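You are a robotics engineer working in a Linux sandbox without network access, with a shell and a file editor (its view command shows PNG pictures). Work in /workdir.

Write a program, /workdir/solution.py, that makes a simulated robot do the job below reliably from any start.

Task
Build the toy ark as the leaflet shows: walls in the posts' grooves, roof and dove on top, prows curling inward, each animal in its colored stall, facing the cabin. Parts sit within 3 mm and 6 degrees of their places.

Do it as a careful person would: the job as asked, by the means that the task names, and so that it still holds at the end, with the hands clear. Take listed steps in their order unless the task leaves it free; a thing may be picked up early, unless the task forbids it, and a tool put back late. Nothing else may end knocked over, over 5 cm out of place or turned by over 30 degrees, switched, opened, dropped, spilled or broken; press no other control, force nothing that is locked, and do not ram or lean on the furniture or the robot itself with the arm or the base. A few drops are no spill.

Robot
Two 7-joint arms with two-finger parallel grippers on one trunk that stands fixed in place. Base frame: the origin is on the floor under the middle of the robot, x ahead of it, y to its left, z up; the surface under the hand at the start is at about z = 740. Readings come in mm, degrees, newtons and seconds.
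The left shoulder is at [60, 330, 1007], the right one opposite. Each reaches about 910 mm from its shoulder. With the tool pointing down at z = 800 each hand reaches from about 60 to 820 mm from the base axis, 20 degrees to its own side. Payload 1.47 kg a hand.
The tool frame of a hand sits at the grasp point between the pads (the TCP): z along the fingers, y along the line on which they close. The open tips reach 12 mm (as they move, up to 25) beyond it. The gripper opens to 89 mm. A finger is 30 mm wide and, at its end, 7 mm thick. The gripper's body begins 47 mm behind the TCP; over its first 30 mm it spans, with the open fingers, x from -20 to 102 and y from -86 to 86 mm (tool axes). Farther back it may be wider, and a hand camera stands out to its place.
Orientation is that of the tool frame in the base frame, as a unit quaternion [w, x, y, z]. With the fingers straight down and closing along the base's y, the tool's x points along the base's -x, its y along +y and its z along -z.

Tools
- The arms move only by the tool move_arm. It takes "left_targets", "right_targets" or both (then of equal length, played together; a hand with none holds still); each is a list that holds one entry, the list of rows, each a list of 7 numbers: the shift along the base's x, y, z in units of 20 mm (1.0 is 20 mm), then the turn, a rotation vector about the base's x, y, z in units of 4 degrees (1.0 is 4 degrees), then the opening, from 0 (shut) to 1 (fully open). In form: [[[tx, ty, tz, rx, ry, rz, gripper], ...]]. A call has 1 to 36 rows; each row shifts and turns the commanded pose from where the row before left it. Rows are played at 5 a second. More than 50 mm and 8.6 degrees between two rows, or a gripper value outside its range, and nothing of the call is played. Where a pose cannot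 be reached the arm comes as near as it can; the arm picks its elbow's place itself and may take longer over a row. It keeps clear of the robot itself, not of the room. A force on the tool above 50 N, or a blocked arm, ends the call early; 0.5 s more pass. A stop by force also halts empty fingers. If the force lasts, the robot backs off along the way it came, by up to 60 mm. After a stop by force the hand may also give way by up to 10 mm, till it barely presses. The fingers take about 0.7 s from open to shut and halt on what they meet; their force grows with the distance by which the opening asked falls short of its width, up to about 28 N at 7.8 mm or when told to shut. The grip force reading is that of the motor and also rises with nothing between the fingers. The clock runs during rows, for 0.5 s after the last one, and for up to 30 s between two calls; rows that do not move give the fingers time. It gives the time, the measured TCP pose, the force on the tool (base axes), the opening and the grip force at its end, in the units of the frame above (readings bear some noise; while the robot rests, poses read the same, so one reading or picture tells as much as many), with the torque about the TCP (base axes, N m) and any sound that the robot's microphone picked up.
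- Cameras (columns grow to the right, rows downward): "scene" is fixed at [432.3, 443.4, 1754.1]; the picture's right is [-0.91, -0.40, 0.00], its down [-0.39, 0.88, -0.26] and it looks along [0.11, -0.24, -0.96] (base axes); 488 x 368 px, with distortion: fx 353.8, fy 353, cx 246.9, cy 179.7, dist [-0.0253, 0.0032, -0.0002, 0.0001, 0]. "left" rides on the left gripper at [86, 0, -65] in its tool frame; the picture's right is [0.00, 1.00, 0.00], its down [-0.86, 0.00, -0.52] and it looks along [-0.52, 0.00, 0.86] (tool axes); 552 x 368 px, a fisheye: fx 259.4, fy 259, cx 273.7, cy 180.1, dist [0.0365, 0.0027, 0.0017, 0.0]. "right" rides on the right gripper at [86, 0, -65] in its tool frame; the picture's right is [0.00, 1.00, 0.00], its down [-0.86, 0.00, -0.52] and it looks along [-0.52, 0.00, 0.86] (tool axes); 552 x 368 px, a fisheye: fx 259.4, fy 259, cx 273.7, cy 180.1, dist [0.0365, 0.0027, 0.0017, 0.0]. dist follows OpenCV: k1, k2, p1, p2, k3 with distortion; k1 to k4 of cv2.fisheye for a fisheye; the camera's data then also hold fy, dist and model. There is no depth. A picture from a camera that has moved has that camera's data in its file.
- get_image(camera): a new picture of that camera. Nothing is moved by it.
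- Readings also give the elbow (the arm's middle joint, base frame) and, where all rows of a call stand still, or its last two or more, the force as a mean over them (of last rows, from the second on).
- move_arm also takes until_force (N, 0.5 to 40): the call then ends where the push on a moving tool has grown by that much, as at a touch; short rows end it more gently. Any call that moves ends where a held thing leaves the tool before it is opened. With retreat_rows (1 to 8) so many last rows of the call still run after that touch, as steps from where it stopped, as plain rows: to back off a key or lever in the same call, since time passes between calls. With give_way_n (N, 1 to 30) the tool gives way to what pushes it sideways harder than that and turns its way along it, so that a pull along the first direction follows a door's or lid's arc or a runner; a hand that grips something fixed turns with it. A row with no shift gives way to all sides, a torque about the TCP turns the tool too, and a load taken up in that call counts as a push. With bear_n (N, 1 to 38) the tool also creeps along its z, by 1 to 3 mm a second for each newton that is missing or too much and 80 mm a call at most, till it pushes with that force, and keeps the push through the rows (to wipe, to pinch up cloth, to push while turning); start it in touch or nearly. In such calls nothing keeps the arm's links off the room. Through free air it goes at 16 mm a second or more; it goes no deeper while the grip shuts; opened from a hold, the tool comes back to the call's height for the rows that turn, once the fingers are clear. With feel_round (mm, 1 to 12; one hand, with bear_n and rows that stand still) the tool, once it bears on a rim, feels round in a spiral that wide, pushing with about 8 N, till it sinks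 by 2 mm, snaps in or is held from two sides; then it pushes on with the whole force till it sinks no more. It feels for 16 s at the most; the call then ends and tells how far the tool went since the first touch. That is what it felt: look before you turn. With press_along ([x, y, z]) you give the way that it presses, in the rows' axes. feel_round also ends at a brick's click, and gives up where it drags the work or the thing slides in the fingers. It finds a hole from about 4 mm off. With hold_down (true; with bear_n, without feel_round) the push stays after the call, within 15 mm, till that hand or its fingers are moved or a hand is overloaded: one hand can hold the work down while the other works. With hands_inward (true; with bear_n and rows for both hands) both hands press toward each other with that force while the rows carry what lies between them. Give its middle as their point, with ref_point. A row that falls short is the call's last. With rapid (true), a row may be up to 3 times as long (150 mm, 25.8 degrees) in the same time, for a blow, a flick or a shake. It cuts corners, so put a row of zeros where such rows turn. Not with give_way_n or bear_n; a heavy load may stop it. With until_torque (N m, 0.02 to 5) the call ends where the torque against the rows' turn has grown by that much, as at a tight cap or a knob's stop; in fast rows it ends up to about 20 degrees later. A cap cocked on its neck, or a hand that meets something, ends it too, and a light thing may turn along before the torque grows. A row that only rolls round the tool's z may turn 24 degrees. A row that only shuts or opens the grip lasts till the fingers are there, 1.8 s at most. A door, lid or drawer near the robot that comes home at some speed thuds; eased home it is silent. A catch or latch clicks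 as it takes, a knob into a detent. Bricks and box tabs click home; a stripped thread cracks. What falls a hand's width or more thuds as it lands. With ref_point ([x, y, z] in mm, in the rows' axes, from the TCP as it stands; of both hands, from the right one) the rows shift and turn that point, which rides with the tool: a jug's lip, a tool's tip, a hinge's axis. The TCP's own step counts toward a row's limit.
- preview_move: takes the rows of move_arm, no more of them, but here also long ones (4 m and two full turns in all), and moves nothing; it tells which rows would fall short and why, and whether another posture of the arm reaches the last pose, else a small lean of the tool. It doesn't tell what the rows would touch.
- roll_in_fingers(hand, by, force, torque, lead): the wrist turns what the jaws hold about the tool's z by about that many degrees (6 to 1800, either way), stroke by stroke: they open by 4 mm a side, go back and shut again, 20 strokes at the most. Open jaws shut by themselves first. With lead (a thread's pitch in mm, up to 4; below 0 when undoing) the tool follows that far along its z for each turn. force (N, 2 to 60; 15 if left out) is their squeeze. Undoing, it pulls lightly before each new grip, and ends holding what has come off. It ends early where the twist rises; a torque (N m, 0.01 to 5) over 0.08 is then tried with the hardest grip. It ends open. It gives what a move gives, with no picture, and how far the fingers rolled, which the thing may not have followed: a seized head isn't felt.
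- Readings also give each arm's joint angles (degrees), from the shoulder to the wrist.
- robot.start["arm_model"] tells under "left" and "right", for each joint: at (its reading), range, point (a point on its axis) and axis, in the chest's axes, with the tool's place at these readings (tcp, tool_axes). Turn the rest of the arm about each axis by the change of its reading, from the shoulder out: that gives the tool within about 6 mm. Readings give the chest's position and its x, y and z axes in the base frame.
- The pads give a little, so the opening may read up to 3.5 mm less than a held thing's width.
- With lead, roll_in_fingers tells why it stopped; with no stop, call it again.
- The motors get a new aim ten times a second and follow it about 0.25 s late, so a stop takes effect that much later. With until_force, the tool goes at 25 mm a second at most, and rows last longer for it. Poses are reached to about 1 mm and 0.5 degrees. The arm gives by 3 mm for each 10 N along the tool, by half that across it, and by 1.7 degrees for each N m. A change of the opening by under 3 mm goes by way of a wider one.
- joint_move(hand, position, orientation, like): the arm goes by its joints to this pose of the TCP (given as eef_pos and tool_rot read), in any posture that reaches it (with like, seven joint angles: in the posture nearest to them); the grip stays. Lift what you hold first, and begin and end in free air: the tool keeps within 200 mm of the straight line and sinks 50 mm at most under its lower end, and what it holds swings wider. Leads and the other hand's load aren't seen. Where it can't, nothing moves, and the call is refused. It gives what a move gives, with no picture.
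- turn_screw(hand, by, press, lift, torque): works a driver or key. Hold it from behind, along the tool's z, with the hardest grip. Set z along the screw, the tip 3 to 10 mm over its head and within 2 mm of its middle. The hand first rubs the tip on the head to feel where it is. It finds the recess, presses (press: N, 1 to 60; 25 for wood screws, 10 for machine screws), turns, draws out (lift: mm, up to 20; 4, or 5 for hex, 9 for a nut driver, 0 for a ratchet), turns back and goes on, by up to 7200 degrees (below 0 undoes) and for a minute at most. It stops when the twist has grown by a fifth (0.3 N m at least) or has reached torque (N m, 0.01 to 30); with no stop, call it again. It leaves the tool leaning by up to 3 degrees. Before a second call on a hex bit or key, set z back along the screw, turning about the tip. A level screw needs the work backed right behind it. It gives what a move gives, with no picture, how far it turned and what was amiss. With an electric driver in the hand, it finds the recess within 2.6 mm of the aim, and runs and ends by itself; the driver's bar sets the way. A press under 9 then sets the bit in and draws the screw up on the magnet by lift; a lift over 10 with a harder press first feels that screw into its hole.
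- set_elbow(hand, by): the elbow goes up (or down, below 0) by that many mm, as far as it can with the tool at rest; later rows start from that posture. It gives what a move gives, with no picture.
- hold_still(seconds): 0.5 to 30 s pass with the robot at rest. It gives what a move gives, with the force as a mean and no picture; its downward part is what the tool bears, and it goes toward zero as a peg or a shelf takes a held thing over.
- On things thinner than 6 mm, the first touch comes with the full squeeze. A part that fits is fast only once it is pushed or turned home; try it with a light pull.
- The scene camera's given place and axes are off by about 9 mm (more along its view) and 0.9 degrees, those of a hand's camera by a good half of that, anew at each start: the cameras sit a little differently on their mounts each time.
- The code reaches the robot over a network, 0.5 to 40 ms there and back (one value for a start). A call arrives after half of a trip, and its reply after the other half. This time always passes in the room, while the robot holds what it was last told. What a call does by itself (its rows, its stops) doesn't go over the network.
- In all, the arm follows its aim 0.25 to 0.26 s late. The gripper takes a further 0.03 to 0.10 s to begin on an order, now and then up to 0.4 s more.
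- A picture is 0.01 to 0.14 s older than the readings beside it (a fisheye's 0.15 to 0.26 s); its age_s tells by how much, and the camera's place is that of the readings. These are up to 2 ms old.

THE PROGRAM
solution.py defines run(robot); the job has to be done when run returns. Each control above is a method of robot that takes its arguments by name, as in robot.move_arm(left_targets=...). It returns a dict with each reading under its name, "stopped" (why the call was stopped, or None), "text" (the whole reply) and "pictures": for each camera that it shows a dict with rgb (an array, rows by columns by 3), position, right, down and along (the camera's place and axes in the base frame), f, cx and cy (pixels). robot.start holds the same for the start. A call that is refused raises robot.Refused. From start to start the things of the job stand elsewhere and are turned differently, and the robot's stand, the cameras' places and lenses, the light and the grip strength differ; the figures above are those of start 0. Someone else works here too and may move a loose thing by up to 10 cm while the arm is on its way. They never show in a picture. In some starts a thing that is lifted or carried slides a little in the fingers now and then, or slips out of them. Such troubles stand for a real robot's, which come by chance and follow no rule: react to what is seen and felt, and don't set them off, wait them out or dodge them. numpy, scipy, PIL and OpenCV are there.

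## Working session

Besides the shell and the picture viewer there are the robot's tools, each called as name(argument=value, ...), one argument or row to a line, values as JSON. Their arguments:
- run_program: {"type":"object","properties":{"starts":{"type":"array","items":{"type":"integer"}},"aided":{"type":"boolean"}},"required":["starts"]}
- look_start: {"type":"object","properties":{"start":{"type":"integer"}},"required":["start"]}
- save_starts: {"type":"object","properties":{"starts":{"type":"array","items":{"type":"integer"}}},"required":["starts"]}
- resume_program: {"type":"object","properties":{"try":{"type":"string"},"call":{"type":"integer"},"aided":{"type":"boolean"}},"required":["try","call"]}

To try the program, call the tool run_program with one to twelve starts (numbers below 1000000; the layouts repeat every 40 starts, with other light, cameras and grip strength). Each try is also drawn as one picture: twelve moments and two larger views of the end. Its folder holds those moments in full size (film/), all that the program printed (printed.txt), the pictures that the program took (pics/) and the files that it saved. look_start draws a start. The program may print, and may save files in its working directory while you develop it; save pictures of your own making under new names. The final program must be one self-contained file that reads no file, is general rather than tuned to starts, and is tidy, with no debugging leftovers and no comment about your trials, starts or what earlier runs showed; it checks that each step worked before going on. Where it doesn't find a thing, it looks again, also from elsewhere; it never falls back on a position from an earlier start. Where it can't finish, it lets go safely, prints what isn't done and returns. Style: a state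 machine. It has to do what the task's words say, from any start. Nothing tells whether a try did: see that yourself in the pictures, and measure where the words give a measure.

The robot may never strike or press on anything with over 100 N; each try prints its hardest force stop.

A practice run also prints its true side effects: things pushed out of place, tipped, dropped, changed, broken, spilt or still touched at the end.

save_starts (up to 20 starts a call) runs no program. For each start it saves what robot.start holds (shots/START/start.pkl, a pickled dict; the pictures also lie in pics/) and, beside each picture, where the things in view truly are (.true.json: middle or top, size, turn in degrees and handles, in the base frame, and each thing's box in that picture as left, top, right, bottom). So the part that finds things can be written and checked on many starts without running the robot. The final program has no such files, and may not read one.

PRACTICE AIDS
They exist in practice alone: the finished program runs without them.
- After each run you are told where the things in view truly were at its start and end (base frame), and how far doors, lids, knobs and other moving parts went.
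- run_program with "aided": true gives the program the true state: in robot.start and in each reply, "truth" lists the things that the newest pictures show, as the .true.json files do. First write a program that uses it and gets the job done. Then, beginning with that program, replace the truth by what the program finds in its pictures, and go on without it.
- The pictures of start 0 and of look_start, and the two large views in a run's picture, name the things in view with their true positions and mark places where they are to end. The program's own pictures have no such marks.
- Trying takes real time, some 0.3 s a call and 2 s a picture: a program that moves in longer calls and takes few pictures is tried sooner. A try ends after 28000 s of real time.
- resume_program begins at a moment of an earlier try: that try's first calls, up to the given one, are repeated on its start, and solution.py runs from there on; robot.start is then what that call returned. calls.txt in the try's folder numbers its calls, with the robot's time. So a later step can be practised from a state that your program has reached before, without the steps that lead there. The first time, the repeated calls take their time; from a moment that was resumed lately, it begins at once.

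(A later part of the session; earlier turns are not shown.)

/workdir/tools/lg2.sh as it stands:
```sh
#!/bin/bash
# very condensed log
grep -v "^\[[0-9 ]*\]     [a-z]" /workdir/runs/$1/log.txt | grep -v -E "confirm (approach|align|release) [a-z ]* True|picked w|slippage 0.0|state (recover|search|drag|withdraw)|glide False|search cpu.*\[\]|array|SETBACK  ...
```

```bash
cd /workdir; for s in 36 1 5; do echo "######## $s"; tools/lg2.sh 024_start$s 170 | grep -v "state measure"; done
```

```text
######## 36
[0 0] state survey
[78 111] survey cpu 31 missing []
[78 111] ===== right hull [702.9 -38.3 740.] yaw 90.9  cost 0.9 lean 14 PULL tool [-144. 47. 67.]
[103 173] FOUND hull [693.9 -39.5 740.] yaw 86.3  1.85 False TRUE [0.1 -0.5 0.] yaw -0 tilt 0 mine tilt 0
[103 173] ===== left hull [693.9 -39.5 740.] yaw 86.3  cost 0.9 lean 14 PULL tool [144. 47. 67.]
[128 213] FOUND hull [685. -38.6 740.] yaw 90.9  1.82 False TRUE [-0. -0.4 0.] yaw 0 tilt 0 mine tilt 0
[128 213] ===== right hull [685. -38.6 740.] yaw 90.9  cost 0.9 lean 14 PULL tool [-144. 47. 67.]
[151 246] FOUND hull [678.8 -39.6 740.] yaw 87.4  1.83 False TRUE [0.2 -0.4 0.] yaw -0 tilt 0 mine tilt 0
[151 246] ===== right sheep [706.4 -284.3 740.] yaw 18.5  cost 5.8 lean 0 0 -> [469. 140. 740.] STOP  tool [-0. -0. 35.]
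[173 292] ===== left elephant [566.8 39.5 740.] yaw -57.1  cost 0.8 lean 0 0 -> [662. 57. 787.]  tool [-6. -0. 44.]
[188 320] INJECT drop at [643. 48. 910.] 0.7906919881754889
[204 337] FOUND elephant [452.6 130.3 754.5] yaw -140.4 up [0.64 -0.76 -0.1] 1.47 True mine tilt 96
[204 337] ===== right elephant [433.1 -433.1 740.] yaw 84.0  cost 1.4 lean 12 12 -> [662. 57. 787.]  tool [-3. -0. 47.]
[218 372] INJECT drop at [573. -78. 904.] 0.7329448246737876
[233 388] FOUND elephant [550.1 -73.8 748.2] yaw 93.7 up [-1. -0.06 -0.02] 1.52 False mine tilt 91
[233 388] ===== right elephant [452.6 130.3 754.5] yaw -140.4 up [0.64 -0.76 -0.1] cost 23.7 lean 8 1 -> [465. -268. 748.] STOP ROUGH up [0. -1. -0.] tool [1. -17. 21.]
[252 446] FOUND sheep [470.6 149. 740.] yaw 0.9  1.55 False TRUE [0.7 -0. 0.] yaw 0 tilt 0 mine tilt 0
[252 446] ===== right elephant [452.3 130.3 754.2] yaw -140.6 up [0.64 -0.76 -0.12] cost 23.8 lean 5 11 -> [465. -268. 748.] STOP ROUGH up [0. -1. -0.] tool [6. -19. 24.]
[279 496] measured [0.24 0.01 -0.17 1.37 -0.6 1.28] vs injected mine tilt 94 cpu 0.8
[292 518] ===== left elephant [465.1 -267.6 748.2] yaw 59.8 up [-0.86 0.5 -0.02] cost 14.0 lean 55 36 -> [662. 57. 787.] ROUGH  tool [1. -20. 41.]
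[320 571] measured [0.31 0.19 -0.59 0.55 0.1 0.12] vs injected mine tilt 36 cpu 0.8
[335 596] ===== right elephant [550.1 -73.8 748.2] yaw 93.7 up [-1. -0.06 -0.02] cost 23.5 lean 1 1 -> [456. -276. 748.] STOP ROUGH up [0. -1. -0.] tool [13. -18. 24.]
[363 642] measured [0.49 -0.37 -0.43 0.4 -0.59 -0.93] vs injected mine tilt 90 cpu 0.7
[376 665] ===== left elephant [456. -275.7 748.2] yaw 28.6 up [-0.48 0.88 -0.02] cost 13.8 lean 37 54 -> [704. 55. 787.] ROUGH  tool [1. -22. 38.]
[404 709] measured [0.45 0.48 -0.25 1.2 -0.05 0.21] vs injected mine tilt 53 cpu 0.5
[405 712] REFUSED joint_move it found no way there; nothing moved
[420 734] ===== right giraffe [483.4 -145.3 740.] yaw 133.1  cost 1.2 lean 0 0 -> [654. -134. 787.]  tool [-11. -0. 48.]
[435 762] INJECT drop at [611. -138. 925.] 0.8035972285682513
[450 778] FOUND giraffe [502.1 -53.1 748.1] yaw 91.9 up [-1. -0.03 -0.01] 1.61 False TRUE [-0. 0.4 0.5] yaw 0 tilt 91 mine tilt 91
[450 778] ===== right giraffe [583.1 159.3 740.] yaw -95.6  cost 1.5 lean 12 12 -> [654. -134. 787.]  tool [-8. -0. 51.]
[463 807] INJECT drop at [642. -100. 921.] 0.8362990571409452
[478 826] FOUND giraffe [681.1 -59.1 801.9] yaw 125.6 up [0.81 0.58 -0.01] 1.34 True TRUE [-0.1 0.1 0.4] yaw 0 tilt 91 mine tilt 91
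[478 826] ===== right giraffe [681.1 -59.1 801.9] yaw 125.6 up [0.81 0.58 -0.01] cost 9.9 lean 1 1 -> [541. 139. 748.] STOP ROUGH up [0. 1. -0.] tool [0. 19. 5.]
[504 876] measured [-0.51 1.04 0.35 1.36 0.11 0.61] vs injected TRUE [0.5 0. 0.1] yaw -1 tilt 91 mine tilt 91 cpu 0.5
[517 902] END ['giraffe', 'giraffe', 'lion', 'lion', 'sheep', 'sheep'] cpu 135 MB 204 setbacks 4
######## 1
[0 0] state survey
[78 108] survey cpu 57 missing ['sheep']
[116 186] search cpu 10 missing ['sheep']
[154 243] search cpu 8 missing ['sheep']
[192 306] search cpu 7 missing ['sheep']
[192 306] ===== right hull [681.6 -44.8 740.1] yaw -78.2  cost 0.9 lean 14 PULL tool [144. -47. 67.]
[215 347] FOUND hull [664.2 -48.1 740.1] yaw -88.4  1.81 False TRUE [-0.2 0.1 -0.1] yaw 0 tilt 0 mine tilt 0
[215 347] search cpu 3 missing ['sheep']
[253 399] search cpu 7 missing ['sheep']
[291 461] search cpu 8 missing ['sheep']
[291 461] ===== right lion [521.3 28.4 740.1] yaw -158.5  cost 2.7 lean 24 24 -> [689. -191. 788.]  tool [13. -0. 46.]
[314 503] ===== left lion [569.8 348.2 740.1] yaw -17.6  cost 7.1 lean 36 36 -> [647. -192. 788.]  tool [3. -0. 54.]
[339 547] ===== left sheep [494.2 -179.8 740.1] yaw -89.5  cost 1.0 lean 0 0 -> [681. 97. 788.]  tool [-6. -0. 41.]
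[352 570] INJECT drop at [576. -53. 901.] 0.4579687906535739
[368 592] FOUND sheep [461.2 172.5 740.1] yaw 21.1  1.55 False TRUE [1.2 -0.8 -0.1] yaw 2 tilt 0 mine tilt 0
[368 592] FOUND sheep [501.7 -114.3 748.4] yaw 107.8 up [0.95 0.31 -0.03] 1.52 False TRUE [-0.6 -0.2 0.3] yaw 0 tilt 92 mine tilt 92
[368 592] ===== left sheep [461.2 172.5 740.1] yaw 21.1  cost 5.1 lean 36 36 -> [681. 97. 788.]  tool [-22. -0. 45.]
[388 627] FOUND giraffe [529.7 -22.8 748.2] yaw 69.1 up [-0.93 0.36 -0.01] 1.54 False mine tilt 91
[388 627] ===== left sheep [461.1 171.5 740.1] yaw 22.9  cost 5.0 lean 36 36 -> [681. 97. 788.]  tool [-22. -0. 45.]
[394 648] approach sheep False 0.66 [0. 0. 0. 0. 0. 0.] TRUE [1.3 0.3 -0.1] yaw 0 tilt 0
[394 648] SETBACK in approach approach: the sheep is not seen where it was
[409 667] search cpu 7 missing ['sheep']
[446 722] search cpu 13 missing ['sheep']
[484 790] search cpu 16 missing ['sheep']
[484 790] ===== left sheep [501.7 -114.3 748.4] yaw 107.8 up [0.95 0.31 -0.03] cost 24.4 lean 10 10 -> [534. 101. 748.] STOP ROUGH up [0. 1. -0.] tool [-0. 22. 3.]
[511 849] measured [0.63 0.86 -0.05 -0.51 1.08 1.13] vs injected TRUE [-0. 0.5 -0.3] yaw 0 tilt 101 mine tilt 101 cpu 0.6
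[524 869] ===== right sheep [535.5 101.2 748.4] yaw -90.3 up [-1. 0.01 -0.03] cost 15.9 lean 56 36 -> [470. 104. 740.] STOP ROUGH  tool [1. 20. 41.]
[552 913] measured [-0.06 -0.18 -0.94 -0.11 -0.03 0.62] vs injected TRUE [-0.3 -0.1 0.2] yaw -0 tilt 36 mine tilt 36 cpu 0.7
[552 913] END ['sheep', 'sheep', 'prow', 'prow'] cpu 169 MB 205 setbacks 2
######## 5
[0 0] state survey
[78 106] survey cpu 33 missing []
[78 106] ===== right giraffe [777.2 -29.9 740.1] yaw 86.7  cost 15.8 lean 54 54 -> [556. -176. 740.] STOP  tool [-4. -0. 79.]
[102 174] ===== left giraffe [566.8 -25.6 740.1] yaw -0.3  cost 1.2 lean 0 0 -> [701. 106. 788.]  tool [-11. -0. 48.]
[117 200] INJECT drop at [609. 19. 925.] 0.2731452829098606
[132 220] FOUND giraffe [565.2 122.1 748.2] yaw 151.3 up [0.48 0.88 -0.01] 1.63 False mine tilt 91
[132 220] ===== left giraffe [555. -175.8 740.1] yaw 119.3  cost 2.1 lean 12 12 -> [701. 106. 788.]  tool [-8. -0. 51.]
[145 252] INJECT drop at [675. 125. 924.] 0.9969895678329309
[160 270] FOUND giraffe [641.3 74.4 802.] yaw 163.2 up [-0.29 -0.96 -0.02] 1.25 True TRUE [0.2 -0.4 0.7] yaw -0 tilt 91 mine tilt 91
[160 270] ===== left giraffe [641.3 74.4 802.] yaw 163.2 up [-0.29 -0.96 -0.02] cost 9.4 lean 11 11 -> [556. -155. 748.] STOP ROUGH up [0. -1. -0.] tool [0. -22. 2.]
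[186 311] measured [-1.27 0.88 0.47 2.03 0.23 1.48] vs injected TRUE [1. -0.6 0.9] yaw 1 tilt 101 mine tilt 100 cpu 0.6
[199 335] ===== right giraffe [554.9 -156.5 748.2] yaw -179.0 up [0.02 -1. -0.01] cost 16.9 lean 46 45 -> [701. 106. 788.] ROUGH  tool [-4. -22. 39.]
[227 376] measured [2.43 -0.54 1.1 -0.1 -3.24 -2.03] vs injected TRUE [0.7 0.3 -0.1] yaw 0 tilt 45 mine tilt 45 cpu 0.7
[228 379] REFUSED joint_move it found no way there; nothing moved
[244 403] ===== right lion [536.9 136. 740.1] yaw -126.6  cost 6.6 lean 0 0 -> [554. -175. 740.] STOP  tool [6. -0. 50.]
[267 450] ===== left giraffe [565.2 122.1 748.2] yaw 151.3 up [0.48 0.88 -0.01] cost 29.3 lean 12 12 -> [495. -239. 748.] STOP ROUGH up [0. 1. -0.] tool [-1. 20. 17.]
[295 492] measured [0.11 -0.66 -0.28 -0.58 -0.27 -1.4] vs injected mine tilt 84 cpu 0.8
[308 516] ===== left giraffe [495. -240.2 748.2] yaw -120.7 up [-0.86 0.51 -0.01] cost 17.8 lean 37 54 -> [550. 139. 740.] STOP ROUGH  tool [-4. 23. 38.]
[335 557] measured [2.2 0.76 1.13 0.41 -3.12 1.55] vs injected mine tilt 55 cpu 0.8
[348 582] ===== left giraffe [460.2 -222.2 740.1] yaw -4.3  cost 1.7 lean 12 12 -> [658. 107. 788.]  tool [-14. -0. 51.]
[359 602] REFUSED joint_move it found no way there; nothing moved
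[374 628] ===== right prow [603.2 -345.2 746.2] yaw -90.3  cost 1.0 lean 0 0 -> [678. -171. 780.]  tool [7. -0. 56.]
[389 655] INJECT drop at [682. -178. 939.] 0.9882510707117189
[411 685] FOUND prow [683. -223.9 746.4] yaw -62.6 up [-0.46 0.89 0.03] 1.74 True TRUE [0.6 0.5 -0.1] yaw 180 tilt 91 mine tilt 88
[411 685] ===== right prow [486.7 -345.3 746.1] yaw -90.4  cost 1.4 lean 0 0 -> [678. -171. 780.]  tool [3. -0. 66.]
[425 716] INJECT drop at [581. -268. 941.] 0.4486288785270298
[447 744] FOUND prow [568.5 -266.3 747.1] yaw -102.1 up [0.98 -0.21 -0.] 1.65 False TRUE [0.7 0.1 -0.1] yaw 0 tilt 90 mine tilt 90
[447 744] ===== right prow [568.5 -266.3 747.1] yaw -102.1 up [0.98 -0.21 -0.] cost 23.2 lean 0 0 -> [451. -254. 747.] STOP ROUGH up [0. -1. 0.] tool [0. -14. 34.]
[474 810] measured [-0.62 -0.45 -0.53 -0.47 0.56 1.] vs injected TRUE [-1. -0.7 0.6] yaw 1 tilt 91 mine tilt 90 cpu 0.4
[487 834] ===== left prow [452.1 -252.4 747.1] yaw 0.2 up [-0. 1. 0.] cost 15.0 lean 45 45 -> [678. -171. 780.] ROUGH  tool [4. -23. 66.]
[515 890] measured [0.05 0.36 -0.22 0.65 -0.39 -0.62] vs injected TRUE [-0.5 -0.1 -0.1] yaw 0 tilt 45 mine tilt 45 cpu 0.5
[516 893] REFUSED joint_move it found no way there; nothing moved
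[519 902] END ['prow', 'prow'] cpu 130 MB 204 setbacks 4
```

```bash
cd /workdir; for s in 31 25 39 22; do echo "######## $s"; tools/lg2.sh 024_start$s 170 | grep -v "state measure"; done
```

```text
######## 31
[0 0] state survey
[78 113] survey cpu 32 missing []
[78 113] ===== right sheep [852.6 -208.4 739.6] yaw -164.8  cost 7.6 lean 24 24 -> [469. -30. 740.] STOP  tool [6. -0. 39.]
[102 181] ===== right post [512.7 267.5 739.6] yaw 15.8  cost 2.9 lean 24 24 -> [748. -44. 780.]  tool [-0. -5. 77.]
[116 213] INJECT drop at [733. -16. 922.] 0.9514757391641191
[131 229] search cpu 12 missing ['post']
[169 293] FOUND post [751.3 93.8 799.4] yaw -39.0 up [-0.35 -0.92 0.16] 1.21 True TRUE [7.7 -1.2 -2.4] yaw 29 tilt 90 mine tilt 81
[169 293] ===== left post [751.3 93.8 799.4] yaw -39.0 up [-0.35 -0.92 0.16] cost 14.2 lean 42 45 -> [565. -30. 740.] STOP  tool [-16. -0. 86.]
[177 328] SETBACK in pick pick: the hand met something on its way down to the post
[180 333] ===== right post [750. 93.4 799.1] yaw -40.4 up [-0.28 -0.94 0.18] cost 14.1 lean 33 54 -> [565. -30. 740.] STOP  tool [-17. -0. 85.]
[190 350] SETBACK in pick pick: the fingers closed to 0 mm on the post, not 20
[208 376] FOUND post [752. 27.8 785.5] yaw 44.2 up [-0.39 0.51 0.76] 1.11 True TRUE [15.9 5.2 -14.3] yaw -53 tilt 90 mine tilt 40
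[208 376] ===== left post [752. 27.8 785.5] yaw 44.2 up [-0.39 0.51 0.76] cost 8.0 lean 28 13 -> [565. -30. 740.] STOP  tool [-0. -12. 51.]
[216 407] SETBACK in pick pick: the hand met something on its way down to the post
[219 412] ===== left post [752.1 27.9 785.4] yaw 44.5 up [-0.39 0.52 0.76] cost 2.4 lean 16 25 -> [748. -44. 780.]  tool [-0. -13. 64.]
[228 428] SETBACK in pick pick: the fingers closed to 0 mm on the post, not 20
[252 456] FOUND post [745.7 9.1 787.3] yaw -110.3 up [-0.09 0.64 0.76] 1.19 True TRUE [9.3 18.1 -16.] yaw 101 tilt 90 mine tilt 41
[252 456] ===== left post [525.5 201.3 739.6] yaw 76.7  cost 3.0 lean 24 24 -> [748. -44. 780.]  tool [-0. -8. 77.]
[266 497] INJECT drop at [597. 64. 942.] 0.7677131005756855
[288 525] FOUND post [630. 22.7 749.6] yaw -104.5 up [-0.84 -0.55 0.] 1.65 False TRUE [-0. -0.1 0.4] yaw -163 tilt 90 mine tilt 90
[288 525] ===== left post [630. 22.7 749.6] yaw -104.5 up [-0.84 -0.55 0.] cost 13.5 lean 45 45 -> [460. -115. 740.] STOP  tool [-25. -0. 52.]
[314 578] FOUND elephant [593.6 64.7 747.8] yaw 92.5 up [-1. -0.04 -0.02] 1.53 False mine tilt 91
[314 578] ===== left post [629.6 22.8 749.6] yaw -102.8 up [-0.83 -0.55 0.] cost 13.5 lean 45 45 -> [460. -115. 740.] STOP  tool [-25. -0. 52.]
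[337 633] ===== left post [745.7 9.1 787.3] yaw -110.3 up [-0.09 0.64 0.76] cost 5.1 lean 52 12 -> [757. 66. 780.]  tool [-5. -0. 76.]
[346 649] SETBACK in pick pick: the fingers closed to 0 mm on the post, not 20
[370 683] FOUND post [733.7 15.6 829.9] yaw -21.4 up [0.34 0.83 -0.44] 1.24 True TRUE [4.5 3.7 -7.] yaw 12 tilt 90 mine tilt 116
[370 683] ===== left post [461.3 -115.3 739.6] yaw -0.4  cost 2.8 lean 12 12 -> [757. 66. 780.]  tool [-5. -0. 86.]
[404 747] measured [-0.8 0.16 -1.87 -0.08 -0.07 0.02] vs injected TRUE [-0.7 -0.5 0.5] yaw -0 tilt 12 mine tilt 12 cpu 0.5
[428 782] measured [-0.11 -0.16 0.52 -0.08 -0.04 -0.01] vs injected TRUE [-0.7 -0.4 0.1] yaw 0 tilt 12 mine tilt 12 cpu 0.5
[452 818] measured [0.45 -0.18 -0.51 -0.02 -0.01 0.01] vs injected TRUE [-0.5 -0. 0.2] yaw -0 tilt 12 mine tilt 12 cpu 0.5
[459 834] SETBACK in withdraw withdraw: the post does not go into its place
[474 855] ===== left post [565.6 -34.4 739.6] yaw -0.1  cost 2.8 lean 12 12 -> [757. 66. 780.]  tool [-5. -0. 86.]
[508 901] measured [-1.11 -0.07 -0.14 0.04 -0.09 0.07] vs injected TRUE [-0.5 -0. 0.3] yaw 0 tilt 12 mine tilt 12 cpu 0.6
[508 901] END ['post', 'post', 'post', 'post', 'prow', 'prow'] cpu 171 MB 204 setbacks 8
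######## 25
[0 0] state survey
[78 111] survey cpu 33 missing []
[78 111] ===== left hull [707.2 -32.8 739.5] yaw -93.0  cost 0.9 lean 14 PULL tool [-144. -47. 67.]
[103 176] FOUND hull [695.3 -30.9 739.5] yaw -86.3  1.81 False TRUE [-0.3 -0.1 0.5] yaw 0 tilt 0 mine tilt 0
[103 176] ===== right hull [695.3 -30.9 739.5] yaw -86.3  cost 0.9 lean 14 PULL tool [144. -47. 67.]
[126 209] FOUND hull [688.9 -32.4 739.5] yaw -90.2  1.83 False TRUE [0.1 0.4 0.5] yaw 0 tilt 0 mine tilt 0
[126 209] ===== left hull [688.9 -32.4 739.5] yaw -90.2  cost 0.9 lean 14 PULL tool [-144. -47. 67.]
[151 248] FOUND hull [682.1 -31.5 739.5] yaw -86.6  1.82 False TRUE [-0.1 0.5 0.5] yaw -0 tilt 0 mine tilt 0
[151 248] ===== right elephant [565.3 -168.9 739.5] yaw 96.6  cost 0.8 lean 0 0 -> [709. -126. 787.]  tool [-6. -0. 44.]
[161 271] INJECT slide [-15.5 -0. -6.74 -0. 24.29 0.]
[162 272] STOP move_arm stopped in row 1 (right hand): the held thing left the tool; the commanded pose is now the measured one
[162 272] TEXT move_arm stopped in row 1 (right hand): the held thing left the tool; the commanded pose is now the measured one
[162 272] SETBACK in transport transport: the right arm was stopped in row 1 (right hand): the held thing left the tool; the commanded pose is now the measured one
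[178 291] FOUND elephant [553.3 -173.9 759.5] yaw 88.0 up [0.03 1. 0.07] 1.59 False mine tilt 86
[178 291] ===== right elephant [576.1 209.3 739.5] yaw 7.9  cost 2.8 lean 12 12 -> [709. -126. 787.]  tool [4. -0. 48.]
[188 319] INJECT slide [-1.67 0. -1.11 -0. 3.2 0.]
[206 345] ===== right elephant [553.3 -173.9 759.5] yaw 88.0 up [0.03 1. 0.07] cost 5.7 lean 38 48 -> [667. -128. 787.]  tool [-20. -0. 41.]
[231 386] ===== left giraffe [536.1 -6.6 739.5] yaw -126.2  cost 1.4 lean 0 0 -> [697. 65. 787.]  tool [-11. -0. 48.]
[243 408] INJECT slide [-2.45 0. -11.13 -0. 3.64 -0.]
[248 414] slippage -10.5 TRUE [0.1 -0.8 -10.7] yaw -0 tilt 4
[265 435] measured [-1.67 -0.12 -9.43 -0.15 3.76 0.13] vs injected [0.67 -0.12 1.75 -0.15 0.12 0.13] TRUE [0.5 1. -0.9] yaw -0 tilt 4 mine tilt 4 cpu 0.5
[279 455] ===== left giraffe [468.8 13.9 739.5] yaw 179.8  cost 1.7 lean 12 12 -> [656. 63. 787.]  tool [-14. -0. 51.]
[290 473] INJECT slide [9.97 0. 1.41 0. -16.81 -0.]
[322 515] measured [8.86 0.11 3.15 -0.07 -16.74 0.01] vs injected [-0.56 0.11 1.99 -0.06 0.08 0.02] mine tilt 5 cpu 0.7
[339 543] ===== left giraffe [470.5 -35.6 739.5] yaw 0.1  cost 1.7 lean 12 12 -> [656. 63. 787.]  tool [-14. -0. 51.]
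[354 570] slippage -2.5 TRUE [41.7 2.5 -65.] yaw 1 tilt 0
[371 589] measured [-2.72 -0.09 -2.57 -0.15 3.83 0.04] vs injected mine tilt 16 cpu 0.6
[386 612] ===== right lion [495.2 56.4 739.5] yaw -21.6  cost 0.9 lean 0 0 -> [712. -174. 787.]  tool [-6. -0. 42.]
[398 637] INJECT slide [-4.94 -0. -12.61 -0. 7.6 0.]
[403 647] slippage -12.0 
[420 666] measured [-6.1 -0.16 -10.41 0.04 8.29 0.01] vs injected [-1.44 -0.16 2.03 0.04 0.69 0.01] mine tilt 8 cpu 0.4
[453 710] measured [0.23 0.11 -2.94 0.09 0.2 0.02] vs injected [-1.24 -0.05 -0.91 0.14 0.89 0.03] mine tilt 8 cpu 0.5
[486 756] measured [-0.58 0.14 -4.3 0.05 0.51 0.] vs injected [-1.89 0.1 -5.2 0.18 1.4 0.03] mine tilt 9 cpu 0.4
[500 777] ===== left lion [508.9 217.1 739.5] yaw -107.1  cost 8.3 lean 0 0 -> [464. 0. 739.] STOP  tool [-12. -0. 47.]
[524 820] ===== right lion [464.6 -0.8 739.5] yaw -0.2  cost 0.9 lean 0 0 -> [670. -177. 787.]  tool [-6. -0. 42.]
[536 841] INJECT slide [1.28 -0. -9.15 -0. -1.37 -0.]
[541 852] slippage -8.0 
[558 871] measured [-0.31 0.04 -7.25 -0.01 -0.77 -0.01] vs injected [-1.54 0.04 1.93 -0.01 0.61 -0.01] mine tilt 1 cpu 0.7
[576 901] END ['lion', 'sheep', 'sheep', 'prow', 'prow'] cpu 72 MB 203 setbacks 1
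######## 39
[0 0] state survey
[78 110] survey cpu 40 missing []
[78 110] ===== right giraffe [791.8 -23.4 739.7] yaw 14.8  cost 8.6 lean 24 24 -> [539. -235. 740.] STOP  tool [-17. -0. 52.]
[102 181] ===== left sheep [778.9 64.8 739.7] yaw 136.2  cost 7.8 lean 24 24 -> [465. -296. 740.] STOP  tool [6. -0. 47.]
[126 222] ===== right post [505.8 136.8 739.7] yaw 15.4  cost 1.4 lean 0 0 -> [702. -111. 780.]  tool [1. -0. 73.]
[152 265] ===== right post [496.2 197. 739.7] yaw 84.1  cost 1.6 lean 12 12 -> [703. -1. 780.]  tool [-2. -0. 76.]
[163 288] REFUSED joint_move it found no way there; nothing moved
[177 312] ===== left post [572.1 233.6 739.7] yaw -94.7  cost 1.2 lean 0 0 -> [631. -0. 780.]  tool [-0. 1. 73.]
[203 358] ===== left post [471.6 288.3 739.7] yaw 95.0  cost 1.7 lean 12 12 -> [630. -110. 780.]  tool [1. -0. 76.]
[246 419] measured [-0.57 0.22 -2.67 -0.07 0.23 0.02] vs injected TRUE [0.4 0.1 0.2] yaw -0 tilt 11 mine tilt 12 cpu 0.7
[262 445] ===== right roof [810.8 -342.6 739.7] yaw 12.0  cost 3.0 lean 12 12 -> [666. -55. 858.]  tool [-24. 0. 65.]
[274 468] INJECT slide [-3.76 -0. -5.11 -0. 3.65 -0.]
[279 474] slippage -4.5 TRUE [-0.1 -2.1 -4.7] yaw 180 tilt 4
[297 495] measured [-4.06 -0.1 -5.48 -0.19 3.79 0.08] vs injected [-0.27 -0.1 -0.4 -0.2 0.13 0.07] TRUE [-0.4 0.2 0.5] yaw 180 tilt 16 mine tilt 16 cpu 0.8
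[312 518] ===== right dove [447.7 -382.1 739.7] yaw 30.1  cost 2.6 lean 12 11 -> [666. -55. 894.]  tool [-9. -0. 50.]
[322 537] INJECT slide [0.9 -0. -1.6 -0. -1.46 -0.]
[347 567] measured [-1.82 -0.19 -5.32 -0.02 -5.48 0.04] vs injected [-2.81 -0.19 -3.66 -0.02 -4.02 0.04] TRUE [-2.4 2.1 -0.7] yaw -0 tilt 9 mine tilt 17 cpu 0.5
[377 606] measured [-1.6 0.06 -0.87 0. 9.37 -0.02] vs injected [-4.35 -0.13 -4.63 -0.01 5.35 0.02] TRUE [-0.4 0.2 -0.3] yaw 0 tilt 10 mine tilt 8 cpu 0.5
[398 639] state inspect
[439 699] inspect hull True 1.72 [-0.39 0.24 -0. -0. 0. -0.] TRUE [-0.5 -0.4 0.3] yaw -0 tilt 0
[439 699] EXAMINE post [702.2 1.1 782.5] yaw 4.2  TRUE [0.9 -2. -2.5] yaw -95 tilt 0 mine tilt 0
[439 699] state inspect
[481 769] inspect hull True 1.70 [-0.03 0.22 -0. -0. 0. -0.02] TRUE [-0.7 -0.4 0.3] yaw -0 tilt 0
[481 769] state finish
[483 775] END ['post'] cpu 75 MB 203 setbacks 0
######## 22
[0 0] state survey
[78 107] survey cpu 39 missing []
[78 107] ===== left hull [743.1 -29.2 739.7] yaw 76.5  cost 0.9 lean 14 PULL tool [144. 47. 67.]
[103 174] FOUND hull [726. -26.9 739.7] yaw 86.1  1.83 False TRUE [0. -0.1 0.3] yaw -0 tilt 0 mine tilt 0
[103 174] ===== left hull [726. -26.9 739.7] yaw 86.1  cost 0.9 lean 14 PULL tool [144. 47. 67.]
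[128 215] FOUND hull [708.3 -24.4 739.7] yaw 96.1  1.81 False TRUE [-0.3 0.4 0.3] yaw -0 tilt 0 mine tilt 0
[128 215] ===== right hull [708.3 -24.4 739.7] yaw 96.1  cost 0.9 lean 14 PULL tool [-144. 47. 67.]
[151 248] FOUND hull [692.6 -27.7 739.7] yaw 87.9  1.82 False TRUE [0.4 -0.3 0.3] yaw 0 tilt 0 mine tilt 0
[151 248] ===== left hull [692.6 -27.7 739.7] yaw 87.9  cost 0.9 lean 14 PULL tool [144. 47. 67.]
[176 289] FOUND hull [686.1 -26.7 739.7] yaw 91.5  1.85 False TRUE [-0.1 -0.3 0.3] yaw 0 tilt 0 mine tilt 0
[176 289] ===== left post [559.8 289.6 739.7] yaw 91.8  cost 1.2 lean 0 0 -> [649. 27. 780.]  tool [-0. 1. 73.]
[201 331] ===== left post [622.4 238.8 739.7] yaw -101.1  cost 1.8 lean 12 12 -> [652. -83. 780.]  tool [1. -0. 76.]
[225 368] ===== right post [491.1 279.9 739.7] yaw 22.2  cost 3.1 lean 24 24 -> [724. -81. 780.]  tool [-0. -5. 77.]
[237 391] REFUSED joint_move it found no way there; nothing moved
[253 420] ===== left post [631.7 303.3 739.7] yaw 2.7  cost 1.7 lean 12 12 -> [721. 30. 780.]  tool [-2. -0. 76.]
[278 462] ===== right roof [880.3 -385.5 739.7] yaw 172.6  cost 4.4 lean 24 24 -> [686. -27. 858.]  tool [27. 0. 66.]
[303 503] ===== right dove [605.7 -433.5 745.7] yaw -57.0 up [-0.84 -0.54 0.] cost 15.1 lean 54 36 -> [687. -26. 894.] ROUGH  tool [-1. 22. 49.]
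[329 550] measured [0.52 0.25 0.03 -0.09 -0.82 -1.19] vs injected TRUE [0.2 0.3 -0.3] yaw 0 tilt 36 mine tilt 36 cpu 0.9
[342 572] state inspect
[384 631] inspect hull True 1.75 [0.31 0.51 -0. -0. -0. -0.] TRUE [-0.1 -0.3 0.3] yaw -0 tilt 0
[384 631] state finish
[386 637] END [] cpu 72 MB 203 setbacks 0
```

```bash
cd /workdir; grep -h "confirm approach post" runs/02[34]_*/log.txt -H | sed -E 's/ +/ /g' | awk '{print $1,$2,$7,$(NF-2),$NF}' | awk '($4>20||$4<-20)'; echo; grep -c "confirm approach post" runs/02[34]_*/log.txt | tr '\n' ' '; grep -h -H "^\[[0-9 ]*\]     post" runs/024_start{6,39}/log.txt; grep -n "confirm.* post" runs/024_start{6,39}/log.txt | sed -E 's/ +/ /g'
```

```text
runs/023_start0/log.txt:[175 292] 1.69 -91 0
runs/024_start0/log.txt:[183 311] -0.34 177 0
runs/024_start0/log.txt:[228 406] 1.64 -109 90
runs/024_start0/log.txt:[252 453] 1.62 -76 90
runs/024_start0/log.txt:[277 505] 1.76 -23 90
runs/024_start0/log.txt:[370 679] 1.53 89 0
runs/024_start0/log.txt:[406 742] 1.82 176 90
runs/024_start0/log.txt:[429 786] 1.81 72 90
runs/024_start31/log.txt:[175 324] 1.23 30 90
runs/024_start31/log.txt:[187 345] 1.26 34 90
runs/024_start31/log.txt:[214 403] 1.19 -53 90
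runs/024_start31/log.txt:[225 423] 1.35 -53 90
runs/024_start31/log.txt:[294 554] 1.65 -164 90
runs/024_start31/log.txt:[320 602] 1.69 -163 90
runs/024_start31/log.txt:[343 644] 1.21 99 90
runs/024_start39/log.txt:[158 278] 1.77 -90 0
runs/024_start6/log.txt:[171 285] 1.35 -90 0

runs/023_start0/log.txt:6 runs/023_start1/log.txt:4 runs/023_start2/log.txt:4 runs/023_start24/log.txt:5 runs/023_start25/log.txt:4 runs/023_start31/log.txt:4 runs/023_start36/log.txt:4 runs/023_start39/log.txt:5 runs/023_start5/log.txt:4 runs/023_start6/log.txt:5 runs/023_start8/log.txt:4 runs/023_start9/log.txt:4 runs/024_start0/log.txt:13 runs/024_start1/log.txt:0 runs/024_start2/log.txt:4 runs/024_start22/log.txt:4 runs/024_start24/log.txt:0 runs/024_start25/log.txt:0 runs/024_start31/log.txt:11 runs/024_start36/log.txt:0 runs/024_start39/log.txt:4 runs/024_start5/log.txt:0 runs/024_start6/log.txt:4 runs/024_start8/log.txt:4 runs/024_start6/log.txt:[78 109]     post [550.5 462.6 739.7] yaw 92.5 up [ 0. -0.  1.] 1.55
runs/024_start6/log.txt:[78 109]     post [542.1 419.6 739.8] yaw -95.8 up [-0. -0.  1.] 1.54
runs/024_start6/log.txt:[78 109]     post [476.  470.9 739.8] yaw -19.5 up [ 0. -0.  1.] 1.45
runs/024_start6/log.txt:[78 109]     post [531.6 539.  739.8] yaw 83.8 up [-0.  0.  1.] 1.27
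runs/024_start39/log.txt:[78 110]     post [572.1 233.6 739.7] yaw -94.7 up [-0. -0.  1.] 1.49
runs/024_start39/log.txt:[78 110]     post [471.6 288.3 739.7] yaw 95.0 up [0. 0. 1.] 1.42
runs/024_start39/log.txt:[78 110]     post [505.8 136.8 739.7] yaw 15.4 up [ 0. -0.  1.] 1.27
runs/024_start39/log.txt:[78 110]     post [496.2 197.  739.7] yaw 84.1 up [ 0. -0.  1.] 1.27
runs/024_start6/log.txt:44:[147 247] confirm approach post True 1.78 [-0.16 0.11 -0. 0. -0. 1.38] TRUE [ 0.2 -0. 0.2] yaw 0 tilt 0
runs/024_start6/log.txt:51:[165 274] confirm release post True 1.60 [-0.2 -0.71 -0.04 -0.4 -0.04 0.03] TRUE [-0.4 0.3 0.3] yaw 0 tilt 0
runs/024_start6/log.txt:53:[171 285] confirm approach post True 1.35 [ 0.58 0.41 -0. 0. -0. -0.62] TRUE [-0.3 0.4 0.3] yaw -90 tilt 0
runs/024_start6/log.txt:61:[190 315] confirm release post True 1.54 [-0.13 -0.47 -0.03 -0.44 -0.05 0.05] TRUE [0.2 0.8 0.3] yaw -90 tilt 0
runs/024_start6/log.txt:63:[196 324] confirm approach post True 1.84 [-0.17 -0.33 -0. 0. -0. -0.4 ] TRUE [ 0.1 -0.5 0.3] yaw -0 tilt 0
runs/024_start6/log.txt:70:[214 350] confirm release post True 1.79 [-0.77 -0.06 -0.03 -0.02 0.47 0.15] TRUE [0.2 0.9 0.3] yaw 0 tilt 0
runs/024_start6/log.txt:72:[220 362] confirm approach post True 1.54 [-0.07 0.26 -0. 0. 0. 0.49] TRUE [-0.4 0.4 0.2] yaw 0 tilt 0
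runs/024_start6/log.txt:80:[239 392] confirm release post True 1.65 [-0.02 -0.09 -0.02 -0.2 -0.14 -0.09] TRUE [0.1 0.1 0.3] yaw 0 tilt 0
runs/024_start39/log.txt:43:[133 236] confirm approach post True 1.74 [ 0.76 0.64 -0. -0. -0. 1.39] TRUE [-0.4 -0.6 0.3] yaw 0 tilt 0
runs/024_start39/log.txt:51:[152 265] confirm release post True 1.74 [-0.65 0.22 -0.03 -0.25 0.8 0.06] TRUE [ 0.1 -0.1 0.3] yaw 1 tilt 0
runs/024_start39/log.txt:53:[158 278] confirm approach post True 1.77 [-0.28 0.88 -0. 0. -0. 1.12] TRUE [0.7 0.2 0.3] yaw -90 tilt 0
runs/024_start39/log.txt:61:[177 312] confirm release post True 1.48 [-0.45 -0.21 -0.03 -0.18 0.5 -0.18] TRUE [-0. 0. 0.3] yaw -90 tilt 0
runs/024_start39/log.txt:63:[184 325] confirm approach post True 1.60 [-0.12 0.64 -0. 0. 0. -1.37] TRUE [-0.8 0.4 0.3] yaw -1 tilt 0
runs/024_start39/log.txt:71:[203 358] confirm release post True 1.64 [ 0.55 -0.14 -0.03 -0.08 -0.11 -0.18] TRUE [-0.1 -0.3 0.3] yaw -0 tilt 0
runs/024_start39/log.txt:73:[209 367] confirm approach post True 1.74 [ 0.51 0.27 -0. 0. -0. -0.66] TRUE [-0.2 -0.8 0.3] yaw 1 tilt 0
runs/024_start39/log.txt:93:[262 445] confirm release post True 1.68 [-0.04 -0.04 -0.03 -0.15 0.13 -0.02] TRUE [ 0.2 -0. 0.3] yaw 1 tilt 0
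```

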